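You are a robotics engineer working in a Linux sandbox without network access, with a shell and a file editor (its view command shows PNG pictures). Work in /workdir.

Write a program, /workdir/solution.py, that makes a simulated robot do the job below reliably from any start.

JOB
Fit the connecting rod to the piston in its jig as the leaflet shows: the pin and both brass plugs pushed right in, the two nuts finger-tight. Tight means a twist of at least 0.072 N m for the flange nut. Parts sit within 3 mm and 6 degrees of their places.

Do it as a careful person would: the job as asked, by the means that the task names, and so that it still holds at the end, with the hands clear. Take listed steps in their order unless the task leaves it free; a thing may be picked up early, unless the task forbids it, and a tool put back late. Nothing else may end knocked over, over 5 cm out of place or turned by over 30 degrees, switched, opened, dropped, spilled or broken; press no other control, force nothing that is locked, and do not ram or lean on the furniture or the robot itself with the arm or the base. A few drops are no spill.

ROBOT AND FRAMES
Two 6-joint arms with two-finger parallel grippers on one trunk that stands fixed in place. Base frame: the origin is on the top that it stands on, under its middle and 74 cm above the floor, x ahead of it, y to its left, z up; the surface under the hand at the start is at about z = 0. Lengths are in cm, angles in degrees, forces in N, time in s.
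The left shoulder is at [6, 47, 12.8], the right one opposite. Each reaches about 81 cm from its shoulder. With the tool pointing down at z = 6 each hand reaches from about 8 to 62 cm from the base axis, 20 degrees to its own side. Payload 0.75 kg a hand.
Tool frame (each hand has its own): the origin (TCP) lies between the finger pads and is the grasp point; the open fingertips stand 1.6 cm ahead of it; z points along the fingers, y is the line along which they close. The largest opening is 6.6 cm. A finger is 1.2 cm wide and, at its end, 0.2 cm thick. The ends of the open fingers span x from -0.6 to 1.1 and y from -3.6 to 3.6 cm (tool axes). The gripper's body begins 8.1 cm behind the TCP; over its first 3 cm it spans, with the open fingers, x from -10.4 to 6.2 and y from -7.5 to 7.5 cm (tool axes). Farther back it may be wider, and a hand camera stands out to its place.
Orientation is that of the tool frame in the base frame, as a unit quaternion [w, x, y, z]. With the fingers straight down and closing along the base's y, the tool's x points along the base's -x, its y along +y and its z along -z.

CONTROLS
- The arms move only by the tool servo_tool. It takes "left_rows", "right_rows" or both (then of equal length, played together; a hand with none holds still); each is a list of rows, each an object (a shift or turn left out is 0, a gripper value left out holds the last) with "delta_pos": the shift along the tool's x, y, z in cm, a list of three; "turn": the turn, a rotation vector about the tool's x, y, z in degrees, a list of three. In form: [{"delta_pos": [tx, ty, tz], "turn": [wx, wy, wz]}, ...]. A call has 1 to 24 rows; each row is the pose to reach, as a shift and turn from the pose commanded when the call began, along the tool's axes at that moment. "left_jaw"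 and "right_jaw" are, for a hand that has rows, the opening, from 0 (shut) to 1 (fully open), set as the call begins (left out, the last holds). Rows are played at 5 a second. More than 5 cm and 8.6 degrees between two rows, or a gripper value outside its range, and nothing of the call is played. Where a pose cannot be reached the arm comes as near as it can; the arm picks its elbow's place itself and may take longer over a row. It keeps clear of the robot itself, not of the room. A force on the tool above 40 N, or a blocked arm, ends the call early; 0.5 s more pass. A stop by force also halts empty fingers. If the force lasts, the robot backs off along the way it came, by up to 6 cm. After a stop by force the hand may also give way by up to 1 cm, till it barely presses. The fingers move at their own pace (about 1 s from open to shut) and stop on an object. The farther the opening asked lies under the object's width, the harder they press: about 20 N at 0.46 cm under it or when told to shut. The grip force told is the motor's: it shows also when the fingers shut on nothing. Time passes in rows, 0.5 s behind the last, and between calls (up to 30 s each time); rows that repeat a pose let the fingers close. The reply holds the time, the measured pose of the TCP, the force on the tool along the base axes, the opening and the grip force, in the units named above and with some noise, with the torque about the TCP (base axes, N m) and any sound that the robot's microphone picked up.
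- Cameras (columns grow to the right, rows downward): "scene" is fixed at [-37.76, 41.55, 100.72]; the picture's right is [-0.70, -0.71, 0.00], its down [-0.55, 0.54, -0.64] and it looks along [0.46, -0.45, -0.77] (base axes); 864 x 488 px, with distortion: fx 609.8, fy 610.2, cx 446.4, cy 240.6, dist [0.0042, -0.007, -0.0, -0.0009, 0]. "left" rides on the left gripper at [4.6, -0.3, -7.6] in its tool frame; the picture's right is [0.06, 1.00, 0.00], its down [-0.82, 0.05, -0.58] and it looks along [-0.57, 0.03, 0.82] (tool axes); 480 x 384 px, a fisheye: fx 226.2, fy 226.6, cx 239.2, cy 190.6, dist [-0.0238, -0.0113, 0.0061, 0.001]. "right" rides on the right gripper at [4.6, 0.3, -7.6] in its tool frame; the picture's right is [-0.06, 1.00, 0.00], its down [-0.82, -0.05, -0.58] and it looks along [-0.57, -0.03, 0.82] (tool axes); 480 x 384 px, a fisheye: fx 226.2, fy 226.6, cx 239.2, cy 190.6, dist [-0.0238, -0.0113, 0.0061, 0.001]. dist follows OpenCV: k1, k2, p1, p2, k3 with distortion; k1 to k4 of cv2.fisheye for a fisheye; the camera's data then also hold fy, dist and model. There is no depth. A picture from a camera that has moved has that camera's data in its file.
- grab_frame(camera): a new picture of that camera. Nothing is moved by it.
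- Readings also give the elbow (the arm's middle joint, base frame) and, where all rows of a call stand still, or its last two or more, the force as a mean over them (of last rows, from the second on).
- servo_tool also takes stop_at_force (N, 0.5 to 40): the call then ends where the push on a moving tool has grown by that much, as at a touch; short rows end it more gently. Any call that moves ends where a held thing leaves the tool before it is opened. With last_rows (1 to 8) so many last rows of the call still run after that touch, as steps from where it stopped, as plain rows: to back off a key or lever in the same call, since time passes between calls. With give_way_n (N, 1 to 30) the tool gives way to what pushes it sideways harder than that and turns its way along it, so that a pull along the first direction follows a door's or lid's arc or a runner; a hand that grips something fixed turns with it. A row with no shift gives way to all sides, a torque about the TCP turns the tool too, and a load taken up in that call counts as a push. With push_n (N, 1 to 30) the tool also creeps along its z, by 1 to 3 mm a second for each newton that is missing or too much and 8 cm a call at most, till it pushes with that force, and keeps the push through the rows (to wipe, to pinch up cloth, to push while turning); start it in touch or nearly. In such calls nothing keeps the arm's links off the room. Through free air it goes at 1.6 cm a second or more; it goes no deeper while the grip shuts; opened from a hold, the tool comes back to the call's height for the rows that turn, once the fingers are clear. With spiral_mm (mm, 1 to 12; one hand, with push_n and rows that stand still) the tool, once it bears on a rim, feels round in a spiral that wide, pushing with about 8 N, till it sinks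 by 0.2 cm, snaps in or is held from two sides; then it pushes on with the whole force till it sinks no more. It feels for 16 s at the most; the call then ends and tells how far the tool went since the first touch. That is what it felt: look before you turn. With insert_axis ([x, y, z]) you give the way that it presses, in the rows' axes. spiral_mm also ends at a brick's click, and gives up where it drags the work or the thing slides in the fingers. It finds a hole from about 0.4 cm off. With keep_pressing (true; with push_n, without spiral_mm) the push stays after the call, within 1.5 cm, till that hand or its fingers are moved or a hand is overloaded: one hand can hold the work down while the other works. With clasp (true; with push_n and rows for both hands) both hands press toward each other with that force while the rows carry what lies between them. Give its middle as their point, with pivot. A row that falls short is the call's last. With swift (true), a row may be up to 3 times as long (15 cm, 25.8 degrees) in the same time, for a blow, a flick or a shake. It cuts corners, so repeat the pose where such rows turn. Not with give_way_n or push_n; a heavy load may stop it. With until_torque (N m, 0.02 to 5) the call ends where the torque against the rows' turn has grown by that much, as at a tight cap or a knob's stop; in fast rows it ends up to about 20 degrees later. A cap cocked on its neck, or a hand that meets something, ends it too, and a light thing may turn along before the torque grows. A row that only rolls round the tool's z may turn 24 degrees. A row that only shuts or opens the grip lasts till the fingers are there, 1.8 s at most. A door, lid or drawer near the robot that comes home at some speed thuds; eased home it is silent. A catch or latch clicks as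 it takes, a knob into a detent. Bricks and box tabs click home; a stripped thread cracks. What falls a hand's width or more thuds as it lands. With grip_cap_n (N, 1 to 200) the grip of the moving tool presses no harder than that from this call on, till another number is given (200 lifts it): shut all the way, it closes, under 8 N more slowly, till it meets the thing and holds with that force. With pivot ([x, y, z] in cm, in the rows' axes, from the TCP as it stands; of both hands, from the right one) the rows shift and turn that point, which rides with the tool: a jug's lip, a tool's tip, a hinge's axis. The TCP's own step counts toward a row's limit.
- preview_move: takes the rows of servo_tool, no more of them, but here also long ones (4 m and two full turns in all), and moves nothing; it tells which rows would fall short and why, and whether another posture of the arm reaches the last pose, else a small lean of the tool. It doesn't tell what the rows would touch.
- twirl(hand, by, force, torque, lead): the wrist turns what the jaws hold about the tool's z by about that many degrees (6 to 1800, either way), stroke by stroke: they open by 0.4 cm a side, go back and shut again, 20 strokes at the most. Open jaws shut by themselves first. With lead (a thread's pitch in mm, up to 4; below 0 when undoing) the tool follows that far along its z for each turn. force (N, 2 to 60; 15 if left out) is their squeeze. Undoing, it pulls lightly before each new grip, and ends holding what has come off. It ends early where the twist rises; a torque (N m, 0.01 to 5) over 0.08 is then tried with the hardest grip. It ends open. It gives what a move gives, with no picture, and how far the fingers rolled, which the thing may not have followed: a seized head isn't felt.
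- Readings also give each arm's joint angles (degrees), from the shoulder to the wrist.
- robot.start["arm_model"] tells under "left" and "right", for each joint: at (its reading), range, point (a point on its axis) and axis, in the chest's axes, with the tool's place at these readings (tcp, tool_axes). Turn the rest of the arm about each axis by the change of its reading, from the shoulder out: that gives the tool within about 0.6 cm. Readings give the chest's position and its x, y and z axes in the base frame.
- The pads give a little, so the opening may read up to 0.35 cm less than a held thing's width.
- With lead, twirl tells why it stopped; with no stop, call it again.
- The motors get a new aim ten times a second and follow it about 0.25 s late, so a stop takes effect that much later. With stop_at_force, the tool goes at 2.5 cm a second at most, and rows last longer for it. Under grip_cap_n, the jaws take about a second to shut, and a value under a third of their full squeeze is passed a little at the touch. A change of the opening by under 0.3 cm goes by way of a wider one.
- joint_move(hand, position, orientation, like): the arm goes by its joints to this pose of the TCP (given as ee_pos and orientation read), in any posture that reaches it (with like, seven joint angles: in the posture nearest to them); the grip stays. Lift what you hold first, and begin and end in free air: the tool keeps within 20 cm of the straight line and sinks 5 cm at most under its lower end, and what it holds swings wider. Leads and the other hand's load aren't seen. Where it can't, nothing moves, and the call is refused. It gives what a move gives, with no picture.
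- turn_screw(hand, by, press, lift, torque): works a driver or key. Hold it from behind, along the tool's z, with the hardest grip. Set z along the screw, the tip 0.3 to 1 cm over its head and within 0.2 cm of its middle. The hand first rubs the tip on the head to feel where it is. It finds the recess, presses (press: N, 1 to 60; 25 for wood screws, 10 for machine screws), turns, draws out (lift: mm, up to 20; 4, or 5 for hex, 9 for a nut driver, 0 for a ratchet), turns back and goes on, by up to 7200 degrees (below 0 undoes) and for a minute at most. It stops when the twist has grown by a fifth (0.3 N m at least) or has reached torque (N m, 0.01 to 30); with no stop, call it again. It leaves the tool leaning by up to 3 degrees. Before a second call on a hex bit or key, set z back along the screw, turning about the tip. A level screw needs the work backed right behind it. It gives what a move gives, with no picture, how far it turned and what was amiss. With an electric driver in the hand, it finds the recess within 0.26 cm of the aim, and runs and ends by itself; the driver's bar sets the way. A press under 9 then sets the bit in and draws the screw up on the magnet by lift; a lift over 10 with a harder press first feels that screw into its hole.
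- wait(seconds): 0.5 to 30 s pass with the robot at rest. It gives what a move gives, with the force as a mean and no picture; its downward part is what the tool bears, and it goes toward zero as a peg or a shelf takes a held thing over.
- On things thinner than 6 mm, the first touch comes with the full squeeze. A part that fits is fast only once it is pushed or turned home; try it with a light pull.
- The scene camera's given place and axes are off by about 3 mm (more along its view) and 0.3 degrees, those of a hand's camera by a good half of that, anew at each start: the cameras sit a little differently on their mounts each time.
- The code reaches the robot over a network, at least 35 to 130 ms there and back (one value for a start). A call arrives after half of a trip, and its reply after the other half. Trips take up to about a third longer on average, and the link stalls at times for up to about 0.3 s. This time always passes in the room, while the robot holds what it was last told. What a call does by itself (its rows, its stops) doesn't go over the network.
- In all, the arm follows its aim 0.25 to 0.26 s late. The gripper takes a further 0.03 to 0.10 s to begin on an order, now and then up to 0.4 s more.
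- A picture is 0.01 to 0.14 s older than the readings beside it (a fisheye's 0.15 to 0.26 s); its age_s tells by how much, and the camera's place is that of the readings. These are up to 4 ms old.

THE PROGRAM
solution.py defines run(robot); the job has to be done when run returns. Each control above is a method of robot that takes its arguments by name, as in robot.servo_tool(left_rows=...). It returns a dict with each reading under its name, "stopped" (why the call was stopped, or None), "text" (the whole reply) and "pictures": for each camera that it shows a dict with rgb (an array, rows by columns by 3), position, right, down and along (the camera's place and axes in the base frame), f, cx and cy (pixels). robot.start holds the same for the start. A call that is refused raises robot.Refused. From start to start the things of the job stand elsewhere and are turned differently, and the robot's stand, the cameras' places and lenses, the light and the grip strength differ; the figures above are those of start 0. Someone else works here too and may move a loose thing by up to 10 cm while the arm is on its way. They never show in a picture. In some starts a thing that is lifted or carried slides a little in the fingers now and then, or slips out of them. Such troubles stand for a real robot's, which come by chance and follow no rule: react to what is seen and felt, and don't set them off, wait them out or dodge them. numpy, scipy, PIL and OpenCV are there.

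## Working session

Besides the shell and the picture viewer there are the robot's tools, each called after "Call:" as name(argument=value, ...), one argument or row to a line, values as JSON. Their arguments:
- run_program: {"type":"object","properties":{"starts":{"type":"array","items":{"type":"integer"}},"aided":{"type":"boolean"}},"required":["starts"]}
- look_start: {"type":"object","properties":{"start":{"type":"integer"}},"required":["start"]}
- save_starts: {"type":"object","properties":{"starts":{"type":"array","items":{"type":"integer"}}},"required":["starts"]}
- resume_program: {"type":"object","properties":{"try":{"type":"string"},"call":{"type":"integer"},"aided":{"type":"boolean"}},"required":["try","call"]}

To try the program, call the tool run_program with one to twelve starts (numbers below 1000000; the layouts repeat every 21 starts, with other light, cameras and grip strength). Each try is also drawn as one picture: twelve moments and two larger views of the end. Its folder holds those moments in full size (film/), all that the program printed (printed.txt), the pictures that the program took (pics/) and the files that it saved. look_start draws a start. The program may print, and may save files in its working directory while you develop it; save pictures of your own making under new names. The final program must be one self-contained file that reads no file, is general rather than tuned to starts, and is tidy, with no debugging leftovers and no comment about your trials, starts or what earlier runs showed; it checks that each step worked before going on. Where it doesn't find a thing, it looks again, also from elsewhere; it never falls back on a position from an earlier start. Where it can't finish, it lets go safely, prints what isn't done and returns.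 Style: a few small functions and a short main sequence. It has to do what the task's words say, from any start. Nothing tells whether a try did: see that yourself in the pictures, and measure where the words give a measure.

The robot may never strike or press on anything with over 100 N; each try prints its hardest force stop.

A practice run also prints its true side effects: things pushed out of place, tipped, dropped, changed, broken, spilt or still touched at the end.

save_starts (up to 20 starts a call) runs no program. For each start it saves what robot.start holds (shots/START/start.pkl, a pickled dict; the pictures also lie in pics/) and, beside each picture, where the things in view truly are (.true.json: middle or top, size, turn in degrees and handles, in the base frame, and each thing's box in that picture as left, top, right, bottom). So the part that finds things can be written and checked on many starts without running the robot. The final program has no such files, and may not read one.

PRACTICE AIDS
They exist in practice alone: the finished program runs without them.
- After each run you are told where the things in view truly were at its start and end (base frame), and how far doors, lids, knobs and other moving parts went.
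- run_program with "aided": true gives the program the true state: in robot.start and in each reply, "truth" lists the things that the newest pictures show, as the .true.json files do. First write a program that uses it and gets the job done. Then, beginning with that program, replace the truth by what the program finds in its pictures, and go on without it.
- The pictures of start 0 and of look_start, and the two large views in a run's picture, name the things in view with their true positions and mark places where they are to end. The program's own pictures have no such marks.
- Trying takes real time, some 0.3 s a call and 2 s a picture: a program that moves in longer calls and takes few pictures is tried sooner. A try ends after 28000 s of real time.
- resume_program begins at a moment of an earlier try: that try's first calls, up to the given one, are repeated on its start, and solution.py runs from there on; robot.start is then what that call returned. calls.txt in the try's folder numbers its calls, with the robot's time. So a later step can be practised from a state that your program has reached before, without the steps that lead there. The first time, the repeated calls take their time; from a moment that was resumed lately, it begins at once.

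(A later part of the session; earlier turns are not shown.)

View /workdir/tmp/a.png

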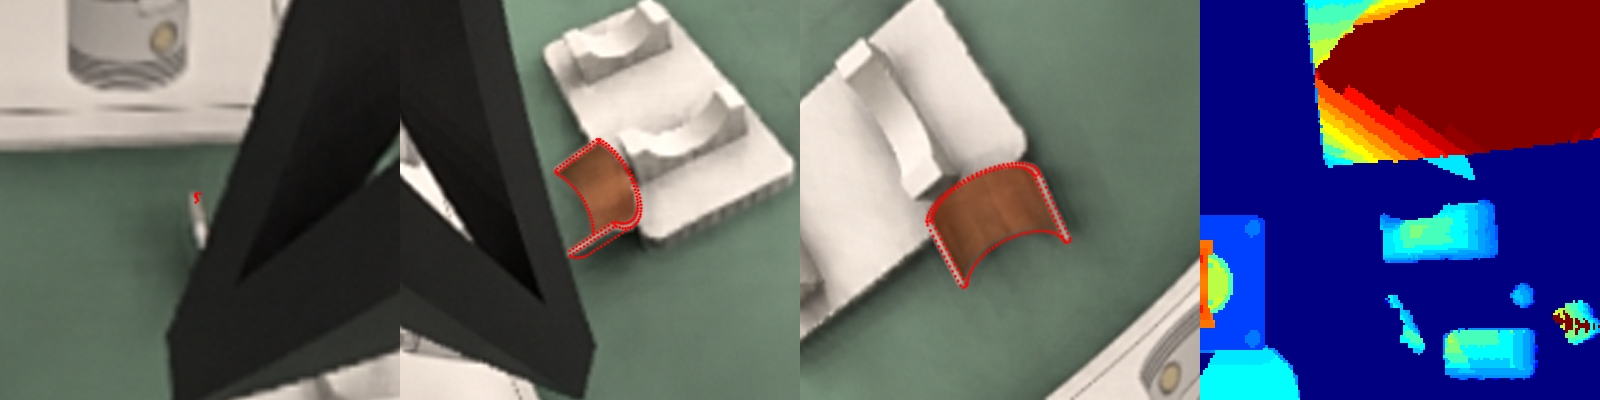

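```bash
cd /workdir; ls; wc -l src/*.py asm.py; cat build.py; cat ed.py; cat lg.sh
```

```text
__pycache__
an1.py
an2.py
an3.py
an4.py
asm.py
build.py
cam.py
dev.py
ed.py
fit_finger.py
fit_jig.py
fit_parts.py
geo.py
kin.py
kv.py
lg.sh
lib0.py
offline.py
p1.py
p2.py
p3.py
pics
prep13.py
runs
shapefit.py
sheet.py
shots
solution.py
src
start0
t1.py
t_46.py
t_cal.py
t_cal2.py
t_cal3.py
t_cap.py
t_col.py
t_col2.py
t_dim.py
t_drift.py
t_ex.py
t_hand.py
t_hand2.py
t_hand3.py
t_hand4.py
t_jig.py
t_lays.py
t_like.py
t_map.py
t_moved.py
t_near.py
t_off.py
t_one.py
t_pin.py
t_pin2.py
t_pin3.py
t_pin4.py
t_plan.py
t_r.py
t_rec.py
t_rec_show.py
t_route.py
t_self.py
t_self2.py
t_self3.py
t_self4.py
t_self5.py
t_self6.py
t_spot.py
t_two.py
tmp
truth.pkl
v.py
    93 src/a_geometry.py
   140 src/b_shapes.py
   199 src/c_pictures.py
   167 src/d_arm.py
    53 src/e_calibration.py
   196 src/f_bench.py
   105 src/g_parts.py
   135 src/h_station.py
    95 src/i_finding.py
   227 src/j_handling.py
   209 src/k_steps.py
  1619 asm.py
  3238 total
import glob
src=''.join(open(f).read() for f in sorted(glob.glob('/workdir/src/[a-z]_*.py')))
open('/workdir/asm.py','w').write(src.rstrip()+'\n')
print(len(src.splitlines()),'lines')
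def sub(f,a,b):
    import glob
    f=glob.glob(f'/workdir/src/{f}_*.py')[0]
    s=open(f).read(); assert s.count(a)>=1,(f,a); open(f,'w').write(s.replace(a,b,1))
#!/bin/bash
# lg.sh RUN [extra filter] : compact log
grep -vE "sighting|route [0-9]+ 0.0 0.0|spot pin [0-9.]+ 0\.[01][0-9]? 0 |look for|views [a-z]+ \[[0-9. ]{0,16}\]|settle|holder|advance|hover${2:+|$2}" runs/$1/log.txt | cut -c1-${W:-220} | sed -E 's/ +/ /g; s/connecting rod/rod/'
```

```bash
cd /workdir; cat src/a_geometry.py src/b_shapes.py src/c_pictures.py
```

```text
"""Fit a connecting rod to a piston in its jig. Lengths are in cm, angles in degrees."""
from contextlib import suppress
from dataclasses import dataclass
from functools import lru_cache
from itertools import product
from operator import itemgetter

import cv2
import numpy as np
from numpy.linalg import inv, norm
from scipy.optimize import least_squares
from scipy.spatial.transform import Rotation

cv2.setNumThreads(1)
RANK = itemgetter(0)


def note(*words):
    pass


class Trouble(Exception):
    """A step did not go as planned."""


class Lost(Exception):
    """The job cannot be finished."""


# ---------------------------------------------------------------- poses

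def axis_turn(axis, angle):
    c, s = np.cos(np.radians(angle)), np.sin(np.radians(angle))
    j, k = (axis + 1) % 3, (axis + 2) % 3
    T = np.eye(4)
    T[j, j], T[k, k], T[k, j], T[j, k] = c, c, s, -s
    return T


def Rx(angle):
    return axis_turn(0, angle)


def Ry(angle):
    return axis_turn(1, angle)


def Rz(angle):
    return axis_turn(2, angle)


def at(x=0.0, y=0.0, z=0.0):
    return np.array([[1.0, 0, 0, x], [0, 1, 0, y], [0, 0, 1, z], [0, 0, 0, 1]])


def pose(six):
    """The pose given by a shift and a rotation vector."""
    T = at(*six[:3])
    T[:3, :3] = cv2.Rodrigues(np.radians(np.asarray(six[3:], float)))[0]
    return T


def six(T):
    return np.r_[T[:3, 3], np.degrees(Rotation.from_matrix(T[:3, :3]).as_rotvec())]


def apply(T, points):
    return np.asarray(points, float) @ T[:3, :3].T + T[:3, 3]


def unit(v):
    return v / (norm(v, axis=-1, keepdims=True) + 1e-12)


def heading(v):
    return np.degrees(np.arctan2(v[1], v[0]))


def line(start, end, step=3.0):
    """Poses along the straight way from start to end."""
    d = six(inv(start) @ end)
    count = int(max(norm(d[:3]) / step, norm(d[3:]) / 8.4)) + 1
    return [start @ pose(d * (i + 1) / count) for i in range(count)]


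def lattice(x0, x1, y0, y1, z0, z1, step=1.5):
    counts = [int(np.ceil((b - a) / step)) + 1 for a, b in ((x0, x1), (y0, y1), (z0, z1))]
    return np.array(list(product(*map(np.linspace, (x0, y0, z0), (x1, y1, z1), counts))))


DOWN = Ry(180)


# ---------------------------------------------------------------- shapes of the things

BORE, SPLIT, CAP_HEIGHT, STUD_Y, PITCH = 7.2, 17.2, 2.25, 2.55, 0.125


def loft(loops, ends=True):
    """Triangles through closed loops, counter-clockwise about the way they advance."""
    loops = np.asarray(loops, float)
    k, m, _ = loops.shape
    corners = np.vstack([loops.reshape(-1, 3), loops[0].mean(0), loops[-1].mean(0)])
    faces = []
    for a in range(m):
        b = (a + 1) % m
        for i in range(0, (k - 1) * m, m):
            faces += [(i + a, i + b, i + m + b), (i + a, i + m + b, i + m + a)]
        if ends:
            faces += [(k * m, b, a), (k * m + 1, k * m - m + a, k * m - m + b)]
    return corners[np.array(faces)]


def circle(radius, z=0.0, sides=24):
    a = np.arange(sides) * 2 * np.pi / sides
    return np.c_[radius * np.cos(a), radius * np.sin(a), np.full(sides, z)]


def lathe(profile, sides=24, ends=True):
    return loft([circle(r, z, sides) for r, z in profile], ends)


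def tube(inner, outer, z0, z1):
    return lathe([(inner, z0), (outer, z0), (outer, z1), (inner, z1), (inner, z0)], ends=False)


def prism(outline, z0, z1):
    return loft([np.c_[outline, np.full(len(outline), z)] for z in (z0, z1)])


def taper(*levels):
    """A solid through rectangles, each given as (x0, x1, y0, y1, z)."""
    return loft([[(a, c, z), (b, c, z), (b, d, z), (a, d, z)] for a, b, c, d, z in levels])


def box(x0, x1, y0, y1, z0, z1):
    return taper((x0, x1, y0, y1, z0), (x0, x1, y0, y1, z1))


def plate(half_x, half_y, height, corner=0.6):
    a = np.radians([q * 90 + k * 22.5 for q in range(4) for k in range(5)])
    centres = np.repeat([(1, 1), (-1, 1), (-1, -1), (1, -1)], 5, 0) * [half_x - corner, half_y - corner]
    return prism(centres + corner * np.c_[np.cos(a), np.sin(a)], 0, height)


def arc(inner, outer, z0, z1, start, end):
    section = [(inner, 0, z0), (inner, 0, z1), (outer, 0, z1), (outer, 0, z0)]
    return loft([apply(Rz(a), section) for a in np.linspace(start, end, 13)])


def saddle(half, ys, lows, highs):
    return loft([[(-half, y, a), (-half, y, b), (half, y, b), (half, y, a)] for y, a, b in zip(ys, lows, highs)])


def moved(T, solids):
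    return [apply(T, solid) for solid in solids]


def paired(*solids):
    return [*solids, *moved(Rz(180), solids)]


def posts(foot, top):
    """Two posts with the pockets that take the ears of the rod."""
    return paired(box(-0.7, 0.7, 3.16, 4.3, foot, top - 2), box(-1.49, 1.49, 3.07, 4.31, top - 2, top - 1.2),
                  box(-1.49, 1.49, 3.55, 4.31, top - 1.2, top), box(1.25, 1.49, 3.07, 3.55, top - 1.2, top),
                  box(-1.49, -1.25, 3.07, 3.55, top - 1.2, top))


class Shape:
    """Solids, with sample points on the edges that a picture may show."""

    def __init__(self, solids, step=0.25):
        self.solids, self.faces = solids, np.vstack(solids)
        rows = []
        for solid in solids:
            normals = unit(np.cross(solid[:, 1] - solid[:, 0], solid[:, 2] - solid[:, 0]))
            unpaired = {}
            for face, normal in zip(solid.round(5), normals):
                for a, b in zip(face, np.roll(face, -1, 0)):
                    other = unpaired.pop((*b, *a), None)
                    if other is None:
                        unpaired[(*a, *b)] = normal
                    elif normal @ other < 0.9995:
                        n = int(norm(b - a) / step) + 1
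                        rows += [(a + (b - a) * (i + 0.5) / n, (b - a) / n, normal, other) for i in range(n)]
        self.points, self.along, self.left, self.right = np.moveaxis(np.array(rows), 1, 0)
        self.sharp = (self.left * self.right).sum(1) < 0.75


def spindle(*profile, ends=True):
    """The shape of a part that is turned about x."""
    return Shape(moved(Ry(90), [lathe(profile, ends=ends)]), 0.2)


def piston_solids():
    """What stands out of the jig: x runs along the pin, the origin is on the bench."""
    y = np.linspace(-1.4, 1.4, 5)
    boss = prism([*zip(np.sqrt(2.9 ** 2 - y * y), y), (1.04, 1.4), (1.04, -1.4)], 5.8, 8.7)
    mouth = apply(at(z=BORE) @ Ry(90), lathe([(0.83, 2), (0.83, 2.87)]))
    return paired(boss, mouth, arc(2.55, 2.9, 5.8, 9.4, 28.9, 151.1))


def jig_solids():
    bolts = [apply(at(5.5, side), lathe([(0.69, 1), (0.69, 1.69)], 12)) for side in (5.5, -5.5)]
    return [plate(6.6, 6.6, 1), lathe([(3.39, 1), (3.39, 5.8)], 32), *posts(1, 16.3), *paired(*bolts), *piston_solids()]


def rod_solids():
    """The origin is the centre of the big end, the studs point along z."""
    a = np.linspace(np.pi, 0, 13)
    big_end = saddle(0.95, [-3.5, *1.55 * np.cos(a), 3.5], np.full(15, -2.1), [0, *-1.55 * np.sin(a), 0])
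    shank = taper(*[(-0.45, 0.45, -w, w, z) for w, z in ((0.57, -9), (0.73, -3.7), (1.35, -2.1))])
    return [big_end, shank, apply(at(z=-10) @ Ry(90), tube(0.81, 1.23, -0.83, 0.83)),
            *paired(apply(at(y=2.55), lathe([(0.35, 0), (0.35, 3.3)], 16)))]


def cap_solids():
    a = np.linspace(np.pi, 0, 13)
    y = np.r_[-1.82, 1.45 * np.cos(a), 1.82]
    return [saddle(0.85, y, np.r_[0, 1.45 * np.sin(a), 0], 2.27 - 0.09 * y * y),
            *paired(box(-0.92, 0.92, 1.82, 3.5, 0, 2.25), apply(at(y=2.55), lathe([(0.46, -0.01), (0.46, 2.26)], 12)))]


def finger_solids(gap):
    return paired(apply(at(y=gap / 2), taper((-1.5, 1.5, 0, 3.4, -7.3), (-2.9, 2.7, 0.5, 3.1, -5.3),
                                             (-2.17, 1.92, 0.4, 2.63, -4), (-0.17, 0.8, 0, 0.22, 1.6))))


JIG, PISTON = Shape(jig_solids(), 0.4), Shape(piston_solids(), 0.15)
HOLDER = Shape(moved(at(z=-13), [plate(4.5, 4.8, 1.12), *posts(1.12, 12.1)]), 0.35)


# ---------------------------------------------------------------- pictures

SWEEP = 32


class Picture:
    """A hand camera's picture. Its place follows the arm's calibration as that improves."""

    def __init__(self, data, arm):
        self.rgb, self.arm, self.joints, self.gap = data["rgb"], arm, arm.joints, arm.gap
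        self.focal, self.centre = np.array([data["f"], data["fy"]]), np.array([data["cx"], data["cy"]])
        self.lens = [*data["dist"][::-1], 1]

    @property
    def tool(self):
        return self.arm.tool_at(self.joints)

    @property
    def camera(self):
        return self.tool @ self.arm.mount

    def project(self, X):
        """The pixels of points given in the camera's frame."""
        r = np.hypot(X[..., :1], X[..., 1:2]) + 1e-9
        angle = np.arctan2(r, X[..., 2:])
        return self.centre + self.focal * X[..., :2] * angle * np.polyval(self.lens, angle ** 2) / r

    def pixels(self, points):
        return self.project(apply(inv(self.camera), points))

    def inside(self, pixels):
        return (abs(pixels - self.centre) < [232, 184]).all(-1) & (norm(pixels - self.centre, axis=-1) < 232)

    def outline(self, shape, T, others=()):
        """The visible edge points of a shape at T: their indices, pixels, normals and lengths."""
        to_camera = inv(self.camera)
        X, eye = apply(to_camera @ T, shape.points), (inv(T) @ self.camera)[:3, 3] - shape.points
        left, right, pixels = (shape.left * eye).sum(1) > 0, (shape.right * eye).sum(1) > 0, self.project(X)
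        i = np.flatnonzero(((left != right) | (left & shape.sharp)) & self.inside(pixels))
        screens = [apply(to_camera @ T, shape.faces), *moved(inv(self.arm.mount), finger_solids(self.gap)),
                   *moved(to_camera, others)]
        i = i[~hidden(X[i], np.vstack(screens))]
        step = 100 * (self.project(X[i] + 0.01 * shape.along[i] @ (to_camera @ T)[:3, :3].T) - pixels[i])
        return i, pixels[i], unit(step)[:, ::-1] * [-1, 1], np.minimum(norm(step, axis=1), 4)

    def silhouette(self, shape, T):
        mask = np.zeros(self.rgb.shape[:2], np.uint8)
        for corners in np.round(16 * self.pixels(apply(T, shape.faces))).astype(np.int32):
            cv2.fillConvexPoly(mask, corners, 1, shift=4)
        return mask

    @lru_cache(maxsize=4)
    def tones(self):
        """Redness, blueness and brightness against those of the green bench; NaN where the fingers are."""
        clear = cv2.circle(np.zeros(self.rgb.shape[:2], np.uint8), self.centre.astype(int), 226, 1, -1)
        for solid in moved(inv(self.arm.mount), finger_solids(self.gap)):
            rim = np.linspace(solid, np.roll(solid, 1, 1), 5).reshape(-1, 3)
            cv2.fillConvexPoly(clear, cv2.convexHull(self.project(rim).astype(np.int32)), 0)
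        red, green, blue = cv2.split(np.log(cv2.GaussianBlur(self.rgb.astype(np.float32), (0, 0), 0.7) + 4))
        tones = np.dstack([red - green, blue - green, green])
        tones[cv2.erode(clear, np.ones((3, 3))) == 0] = np.nan
        bench = tones[(tones[..., 0] + tones[..., 1] < -0.2) & (green > 3.7)]
        return tones - np.median(bench, 0) if len(bench) else tones

    def sample(self, image, points):
        """The values of an image of this picture's size at rows of points."""
        return cv2.remap(image, np.float32(self.pixels(points)), None, cv2.INTER_NEAREST, borderValue=[np.nan] * 3)

    @lru_cache(maxsize=4)
    def gradients(self):
        smooth = cv2.GaussianBlur(self.rgb.astype(np.float32), (0, 0), 0.6)
        return cv2.Sobel(smooth, -1, 1, 0, scale=1 / 8), cv2.Sobel(smooth, -1, 0, 1, scale=1 / 8)

    def edges_near(self, pixels, normals, reach):
        """The nearest strong edge along each normal, and the trust in it (0 to 1)."""
        offsets = np.arange(-reach - 0.5, reach + 0.6, 0.5)
        spots = (pixels[:, None] + offsets[:, None] * normals[:, None]).astype(np.float32)
        gx, gy = (cv2.remap(g, spots, None, cv2.INTER_CUBIC) for g in self.gradients())
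        nx, ny = normals.T[:, :, None, None]
        g = np.maximum(norm(gx * nx + gy * ny, axis=2) - 0.7 * norm(gy * nx - gx * ny, axis=2), 0)
        peak = (g[:, 1:-1] > g[:, :-2]) & (g[:, 1:-1] >= g[:, 2:]) & (g[:, 1:-1] > 1.5)
        j = (peak * np.sqrt(g[:, 1:-1]) * np.exp(-(offsets[1:-1] / reach) ** 2)).argmax(1)
        rows = np.arange(len(j))
        a, b, c, found = g[rows, j], g[rows, j + 1], g[rows, j + 2], peak[rows, j]
        shift = offsets[j + 1] + found * 0.25 * (a - c) / np.minimum(a - 2 * b + c, -1e-6)
        return pixels + shift[:, None] * normals, found * b / (b + 5)

    @lru_cache(maxsize=3)
    def edge_fields(self):
        """The strength of edges (0 to 1) across each of eight directions."""
        gx, gy = self.gradients()
        strengths = [np.maximum(norm(gx * c + gy * s, axis=2) - norm(gy * c - gx * s, axis=2), 0)
                     for c, s, _ in np.float32(circle(1, sides=16)[:8])]
        return np.array([np.pad(cv2.GaussianBlur(g / (g + 5), (0, 0), 1), SWEEP) for g in strengths])

    def votes(self, shape, T, shifts, others):
        """How much of a shape's outline meets edges after each of some shifts, and how long that outline is.

        For many shifts the outline is taken to keep its form.
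        """
        i, pixels, normals, lengths = self.outline(shape, T, others)
        directions = np.round(np.arctan2(normals[:, 1], normals[:, 0]) * 8 / np.pi).astype(int) % 8
        fields, size = self.edge_fields(), 2 * SWEEP + 1
        if len(shifts) < 600:
            spots = np.clip(self.pixels(apply(T, shape.points[i]) + shifts[:, None]), 0, [479, 383])
            u, v = spots.round().astype(int).T + SWEEP
            return lengths @ fields[directions[:, None], v, u], lengths.sum()
        votes = np.zeros((size, size), np.float32)
        for k, (u, v), length in zip(directions, pixels.round().astype(int), np.float32(lengths)):
            votes += length * fields[k][v:v + size, u:u + size]
        middle = apply(T, shape.points.mean(0))
        u, v = np.clip(self.pixels(middle + shifts) - self.pixels(middle), -SWEEP, SWEEP).round().astype(int).T
        return votes[v + SWEEP, u + SWEEP], lengths.sum()


def hidden(X, faces):
    """Which points lie behind a triangle, all in a camera's frame."""
    a, b, c = np.moveaxis(faces, 1, 0)
    normal = np.cross(b - a, c - a)
    depth = (normal * a).sum(1)
    a, b, c, normal, depth = (v[depth < -1e-9] for v in (a, b, c, normal, depth))
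    X = X - 0.06 * unit(X)
    return ((X @ np.cross(a, b).T <= 0) & (X @ np.cross(b, c).T <= 0) & (X @ np.cross(c, a).T <= 0)
            & (X @ normal.T < depth)).any(1)


def search(pictures, shape, poses, shifts, others=()):
    """Each pose, shifted to where the shape's outline best meets the pictures' edges; the best come first."""
    results = []
    for T in poses:
        votes, lengths = zip(*[picture.votes(shape, T, shifts, others) for picture in pictures])
        scores = sum(votes) / (sum(lengths) + 30)
        results.append((scores.max(), at(*shifts[scores.argmax()]) @ T))
    return [T for _, T in sorted(results, key=RANK, reverse=True)]


def robust_step(residuals, x, spread, scale):
    """Refine x against pixel residuals and a prior about zero; also gives the information on x."""
    r = residuals(x)
    J = np.array([residuals(x + d) - r for d in 1e-4 * np.eye(len(x))]).T / 1e-4
    prior, step = np.diag(1 / np.square(spread)), np.zeros(len(x))
    for _ in range(6):
        weighted = J.T / (1 + ((r + J @ step) / scale) ** 2)
        step = -np.linalg.solve(weighted @ J + prior, weighted @ r + prior @ x)
    return x + step, weighted @ J


def fit(pictures, shape, T, spread, reaches=(6, 4, 3, 2, 2), others=(), axes=None):
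    """Lay a shape's outline on the pictures' edges, starting at T and free by spread along its own or given axes.

    Gives the pose, how well the outline is borne out (0 to 1) and the information on the pose.
    """
    frame = T.copy()
    frame[:3, :3] = (T if axes is None else axes)[:3, :3]
    rest = inv(frame) @ T
    x, score, information = np.zeros(6), 0, np.zeros((6, 6))
    for reach in reaches:
        matches, support, total = [], 0, 30
        for picture in pictures:
            i, pixels, normals, lengths = picture.outline(shape, frame @ pose(x) @ rest, others)
            if len(i):
                found, trust = picture.edges_near(pixels, normals, reach)
                weights = normals * np.sqrt(lengths * trust / 2)[:, None]
                matches.append((picture, inv(picture.camera) @ frame, apply(rest, shape.points[i]), found, weights))
                support += lengths * trust @ np.exp(-((found - pixels) ** 2).sum(1) / 1.5)
                total += lengths.sum()
        if not matches:
            break
        score = support / total
        x, information = robust_step(lambda x: np.concatenate([
            ((picture.project(apply(seen @ pose(x), points)) - found) * weights).sum(1)
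            for picture, seen, points, found, weights in matches]), x, spread, reach / 5)
    return frame @ pose(x) @ rest, score, information


def find_mount(pictures):
    """Where the camera really sits on the hand, from the outline of the open fingers."""
    first = pictures[0]
    corners = np.array([[-2.17, 0.55, -4], [-0.17, 0, 1.6], [0.8, 0, 1.6], [0.8, 0.22, 1.6], [1.92, 2.63, -4]])
    corners[:, 1] += np.mean([picture.gap for picture in pictures]) / 2
    runs = [(0, np.linspace(0.02, 0.95, 24)), (1, np.linspace(0.15, 0.85, 10)), (3, np.linspace(0.03, 0.6, 16))]
    points = np.array([[corners[i] + (corners[i + 1] - corners[i]) * (t + dt) for i, ts in runs for t in ts]
                       for dt in (0, 0.001)])
    points = np.concatenate([points, points * [1, -1, 1]], 1)

    def pixels(x):
        return first.project(apply(inv(first.arm.mount @ pose(x)), points))

    x = np.zeros(6)
    for reach in (12, 8, 6, 4, 3, 2, 2):
        here, ahead = pixels(x)
        normals = unit(ahead - here)[:, ::-1] * [-1, 1]
        found, trust = map(np.array, zip(*[picture.edges_near(here, normals, reach) for picture in pictures]))
        weights = np.sqrt(trust / len(pictures))
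        x, _ = robust_step(lambda x: (weights * ((pixels(x)[0] - found) * normals).sum(-1)).ravel(),
                           x, [0.15] * 3 + [0.2] * 3, reach / 4)
    return first.arm.mount @ pose(x)
```

```bash
cd /workdir; cat src/d_arm.py src/e_calibration.py
```

```text
# ---------------------------------------------------------------- arms

LOWEST, HIGHEST = np.array([-170, -100, 24, -165, 10, -170]), np.array([170, 67, 176, 165, 123, 170])
UPPER_ARM, FOREARM, HAND, OPEN = np.hypot(6, 30), 30.0, 19.97, 6.6
UNDERSIDE = lattice(13, 33, -3.3, 3.3, -3.3, -3.3, 2.5)
RUN_UP = np.array([0.9, 1.5, 1.1, 0.8, 0.8, 0.8])
MOUNTS = {"left": pose([4.6, -0.3, -7.6, -28.05, -26.51, 83.67]), "right": pose([4.6, 0.3, -7.6, -26.87, -28.5, 90.25])}


def forward(q):
    """The tool's pose seen from the shoulder."""
    return (Rz(q[0]) @ Ry(q[1]) @ at(6, 0, 30) @ Ry(q[2] - 90) @ at(FOREARM)
            @ Rx(q[3]) @ Ry(q[4]) @ Rx(q[5]) @ at(HAND) @ Ry(90))


def inverse(T):
    """The joint angles for a tool pose seen from the shoulder; the arm is stretched if it is too far."""
    x, y, z = T[:3, 3] - HAND * T[:3, 2]
    d = np.clip(norm([x, y, z]), 2, UPPER_ARM + FOREARM - 1e-6)
    waist, rise = heading((x, y)), heading((np.hypot(x, y), z))
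    upper = rise + np.degrees(np.arccos((UPPER_ARM ** 2 + d * d - FOREARM ** 2) / (2 * UPPER_ARM * d)))
    fore = rise - np.degrees(np.arccos((FOREARM ** 2 + d * d - UPPER_ARM ** 2) / (2 * FOREARM * d)))
    shoulder = heading((6, 30)) - upper
    M = Ry(fore) @ Rz(-waist) @ T @ Ry(-90)
    return np.array([waist, shoulder, 90 - fore - shoulder, heading((-M[2, 0], M[1, 0])),
                     np.degrees(np.arccos(np.clip(M[0, 0], -1, 1))), heading((M[0, 2], M[0, 1]))])


class Arm:
    """One arm, moved in true poses: its readings are corrected by what it has seen of the jig."""

    def __init__(self, robot, name):
        self.robot, self.name, self.side = robot, name, 1 if name == "left" else -1
        self.shoulder, self.mount = at(6, 47 * self.side, 12.79), MOUNTS[name]
        self.error, self.shunned, self.trail = np.zeros(12), [], []
        self.reply = robot.start
        self.sent = self.reading

    @property
    def reading(self):
        w, x, y, z = self.reply[self.name + "_orientation"]
        return pose([*self.reply[self.name + "_ee_pos"], *Rotation.from_quat([x, y, z, w]).as_rotvec(degrees=True)])

    @property
    def joints(self):
        return inverse(inv(self.shoulder) @ self.reading)

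    @property
    def gap(self):
        return self.reply[self.name + "_gripper_width"]

    @property
    def tool(self):
        return self.tool_at(self.joints)

    def tool_at(self, q):
        return self.shoulder @ pose(self.error[6:]) @ forward(q + self.error[:6])

    def joints_for(self, T):
        return inverse(inv(self.shoulder @ pose(self.error[6:])) @ T) - self.error[:6]

    def body(self, T, points):
        """Where some points of the hand lie with the tool at T, and the underside of the forearm."""
        q = self.joints_for(T)
        forearm = self.shoulder @ Rz(q[0]) @ Ry(q[1]) @ at(6, 0, 30) @ Ry(q[2] - 90)
        return np.vstack([apply(T, points), apply(forearm, UNDERSIDE)])

    def drawn_in(self, T):
        """The pose with the arm raised and drawn in, its waist and wrist being turned as for T."""
        q = self.joints_for(T)
        return self.tool_at(np.array([q[0], -19, 91, 0, 109, q[5]]))

    def outward(self, T):
        """A level step away from the arm's own foot: 1 long for a pose close to it, 0 for one clear of it."""
        offset = (T - self.shoulder)[:3, 3] * [1, 1, 0]
        return unit(offset) * np.clip((15.5 - norm(offset)) / 2, 0, 1)

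    def strain(self, T):
        """How near a pose is to the arm's limits, or to a pose that has failed; infinite where it is out of reach."""
        q, wrist = self.joints_for(T), (T[:3, 3] - HAND * T[:3, 2] - self.shoulder[:3, 3])[:2]
        slack = np.minimum(q - LOWEST, HIGHEST - q)
        if slack.min() < 0 or norm(wrist) < 13:
            return np.inf
        failures = sum(norm((T - S)[:3] * [8, 8, 8, 1]) < 2.5 for S in self.shunned)
        across_trunk = 0.4 * max(-self.side * T[1, 3] - 10, 0) + 3 * max(-wrist[0], 0) * (abs(wrist[1]) > 42)
        return (np.maximum([15, 15, 20, 15, 12, 15] - slack, 0) ** 2).sum() / 50 + across_trunk + 20 * failures

    @property
    def aim(self):
        """The true pose that the last command stands for."""
        return self.tool_at(inverse(inv(self.shoulder) @ self.sent))

    def play(self, steps, gap=None, **options):
        """Play shifts and turns from the last command as rows. Tells whether a twist that was waited for has come."""
        if gap is not None:
            options[self.name + "_jaw"] = float(np.clip(gap / OPEN, 0, 1))
        options[self.name + "_rows"] = [{"delta_pos": list(d[:3]), "turn": list(d[3:])} for d in steps]
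        self.reply = self.robot.servo_tool(**options)
        done = not self.reply["stopped"] and "out of reach" not in self.reply["text"]
        self.sent = self.sent @ pose(steps[-1]) if done else self.reading
        if not done and "until_torque" not in options:
            raise Trouble(f"the {self.name} arm was stopped: {self.reply['stopped'] or 'out of reach'}")
        return not done

    def follow(self, path, gap=None, **options):
        commands = [self.sent] + [self.shoulder @ forward(self.joints_for(T)) for T in path]
        rows = [T for a, b in zip(commands, commands[1:]) for T in line(a, b, 4.8)]
        return any(self.play([six(inv(self.sent) @ T) for T in rows[first:first + 24]], gap, **options)
                   for first in range(0, len(rows), 24))

    def roll(self, angle, **options):
        angles = [*np.linspace(0, angle, int(abs(angle) / 22) + 2)[1:], angle]
        return self.play([[0, 0, 0, 0, 0, float(a)] for a in angles], **options)

    def move(self, T, step=3.0, hold=1, **options):
        return self.follow(line(self.aim, T, step) + [T] * hold, **options)

    def swing(self, start, end):
        """Poses from start to end along which every joint turns evenly."""
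        a, b = self.joints_for(start), self.joints_for(end)
        coarse = [self.tool_at(q) for q in np.linspace(a, b, 9)]
        steps = np.array([six(inv(A) @ B) for A, B in zip(coarse, coarse[1:])])
        count = int(8 * max(norm(steps[:, :3], axis=1).max() / 4, norm(steps[:, 3:], axis=1).max() / 8)) + 1
        return [self.tool_at(q) for q in np.linspace(a, b, count + 1)[1:]]

    def settle(self, T, point, way, tolerance=0.07, tries=5):
        """Come precisely to T, judged at a point of the tool, ready to go on along a way.

        Friction leaves each joint short of its aim, but alike after a like run-up: the miss is learned and made up for.
        """
        aim, centre = T, at(*point)
        trend = self.joints_for(at(*way) @ T) - self.joints_for(T)
        run_up = np.clip(1.2 * trend, -5, 5) + np.sign(trend) * RUN_UP
        for attempt in range(tries):
            q = self.joints_for(aim)
            path = [self.tool_at(q - run_up * part) for part in (1, 1, 0.7, 0.4, 0.2, 0.08, 0, 0, 0)]
            self.follow(line(self.aim, path[0]) + path[1:])
            miss = six(inv(self.tool @ centre) @ T @ centre)
            shift = T[:3, :3] @ miss[:3]
            note("settle", shift, miss[3:])
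            if shift[2] < -1.1:
                raise Trouble(f"the {self.name} arm rests on something")
            if norm(np.cross(shift, way)) < tolerance and abs(shift @ way) < 0.25 and norm(miss[3:]) < 0.8:
                return
            aim = aim @ centre @ pose(miss * (0.7 if attempt else 1)) @ inv(centre)

    def advance(self, T, point, way, force=9):
        """Go straight on in small steps till a point of the tool is as far along the way as at T, or meets a force.

        Gives the distance that is still missing.
        """
        start, origin = self.aim, apply(self.tool, point)
        distance, asked, done, push = (apply(T, point) - origin) @ way, 0, 0, 0
        while distance - done > 0.06 and push < force and asked - done < 1.6:
            asked += np.clip(0.6 * (distance - done), 0.1, 0.55 if push < 5 else 0.25)
            self.move(at(*(asked * way)) @ start, 0.3)
            done, push = (apply(self.tool, point) - origin) @ way, -way @ self.reply[self.name + "_force"]
            note("advance", asked, apply(T, point) - apply(self.tool, point), self.reply[self.name + "_force"])
        return distance - done

    def grip(self, gap, **options):
        self.follow([self.aim] * 3, gap, **options)

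    def look(self):
        return Picture(self.robot.grab_frame(camera=self.name)["pictures"][self.name], self)


# ---------------------------------------------------------------- calibration on the jig

ARM_SPREAD = np.array([1, 1, 1, 3, 2.5, 3, 0.2, 0.2, 0.2, 0.3, 0.3, 0.3])


class Calibration:
    """The jig's place and the arms' errors, solved together from all sightings of the jig."""

    def __init__(self, arms, jig):
        self.arms, self.rough, self.jig = arms, jig, jig
        self.sightings = []

    def residuals(self, x):
        self.jig = self.rough @ at(x[0], x[1]) @ Rz(x[2])
        self.arms[0].error, self.arms[1].error = x[3:15], x[15:]
        misses = [weight @ six(inv(arm.tool_at(q) @ seen) @ self.jig) for arm, q, seen, weight in self.sightings]
        return np.concatenate([x[3:] / np.tile(ARM_SPREAD, 2), *[m / (1 + m @ m / 25) ** 0.25 for m in misses]])

    def add(self, picture, T, score, information):
        note("sighting", score, six(T))
        turn = Rz(180 * (T[:3, 0] @ self.rough[:3, 0] < 0))
        doubt = 2 * inv(information + 1e-3 * np.eye(6)) + np.diag([0.02] * 3 + [0.05] * 3) ** 2
        weight = np.linalg.cholesky(inv(doubt)).T @ np.kron(np.eye(2), turn[:3, :3])
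        if score > 0.45:
            self.sightings.append((picture.arm, picture.joints, inv(picture.tool) @ T @ turn, weight))

    def solve(self):
        if min(sum(arm is sighting[0] for sighting in self.sightings) for arm in self.arms) < 2:
            raise Trouble("the jig was not seen well enough")
        self.residuals(least_squares(self.residuals, np.zeros(27), max_nfev=15, ftol=1e-3).x)

    def refine(self, pictures):
        """Solve, fit the jig in all pictures anew from there, and solve again. Gives the jig's pose."""
        self.solve()
        self.sightings = []
        for picture in pictures:
            self.add(picture, *fit([picture], JIG, self.jig, [2, 2, 2, 4, 4, 4], (6, 4, 3, 2, 2)))
        self.solve()
        return self.jig


def sight(pictures, shape, guesses, count, spread=(2, 2, 2, 4, 4, 4)):
    """The best fit of a large thing that stands within some centimetres of one of the guesses."""
    starts = search(pictures, shape, guesses, lattice(-4, 4, -4, 4, 0, 0, 0.12))[:count]
    return max([fit(pictures, shape, T, spread, (8, 6, 4, 3, 2, 2)) for T in starts], key=itemgetter(1))


def view(target, azimuth, elevation, distance, off_centre=25):
    """The tool pose from which the camera sees a target in the clear part of its picture."""
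    camera = at(*target) @ Rz(azimuth) @ Ry(elevation) @ at(-distance)
    return camera @ Ry(90 + off_centre) @ at(-4.6, 0, 7.6)
```

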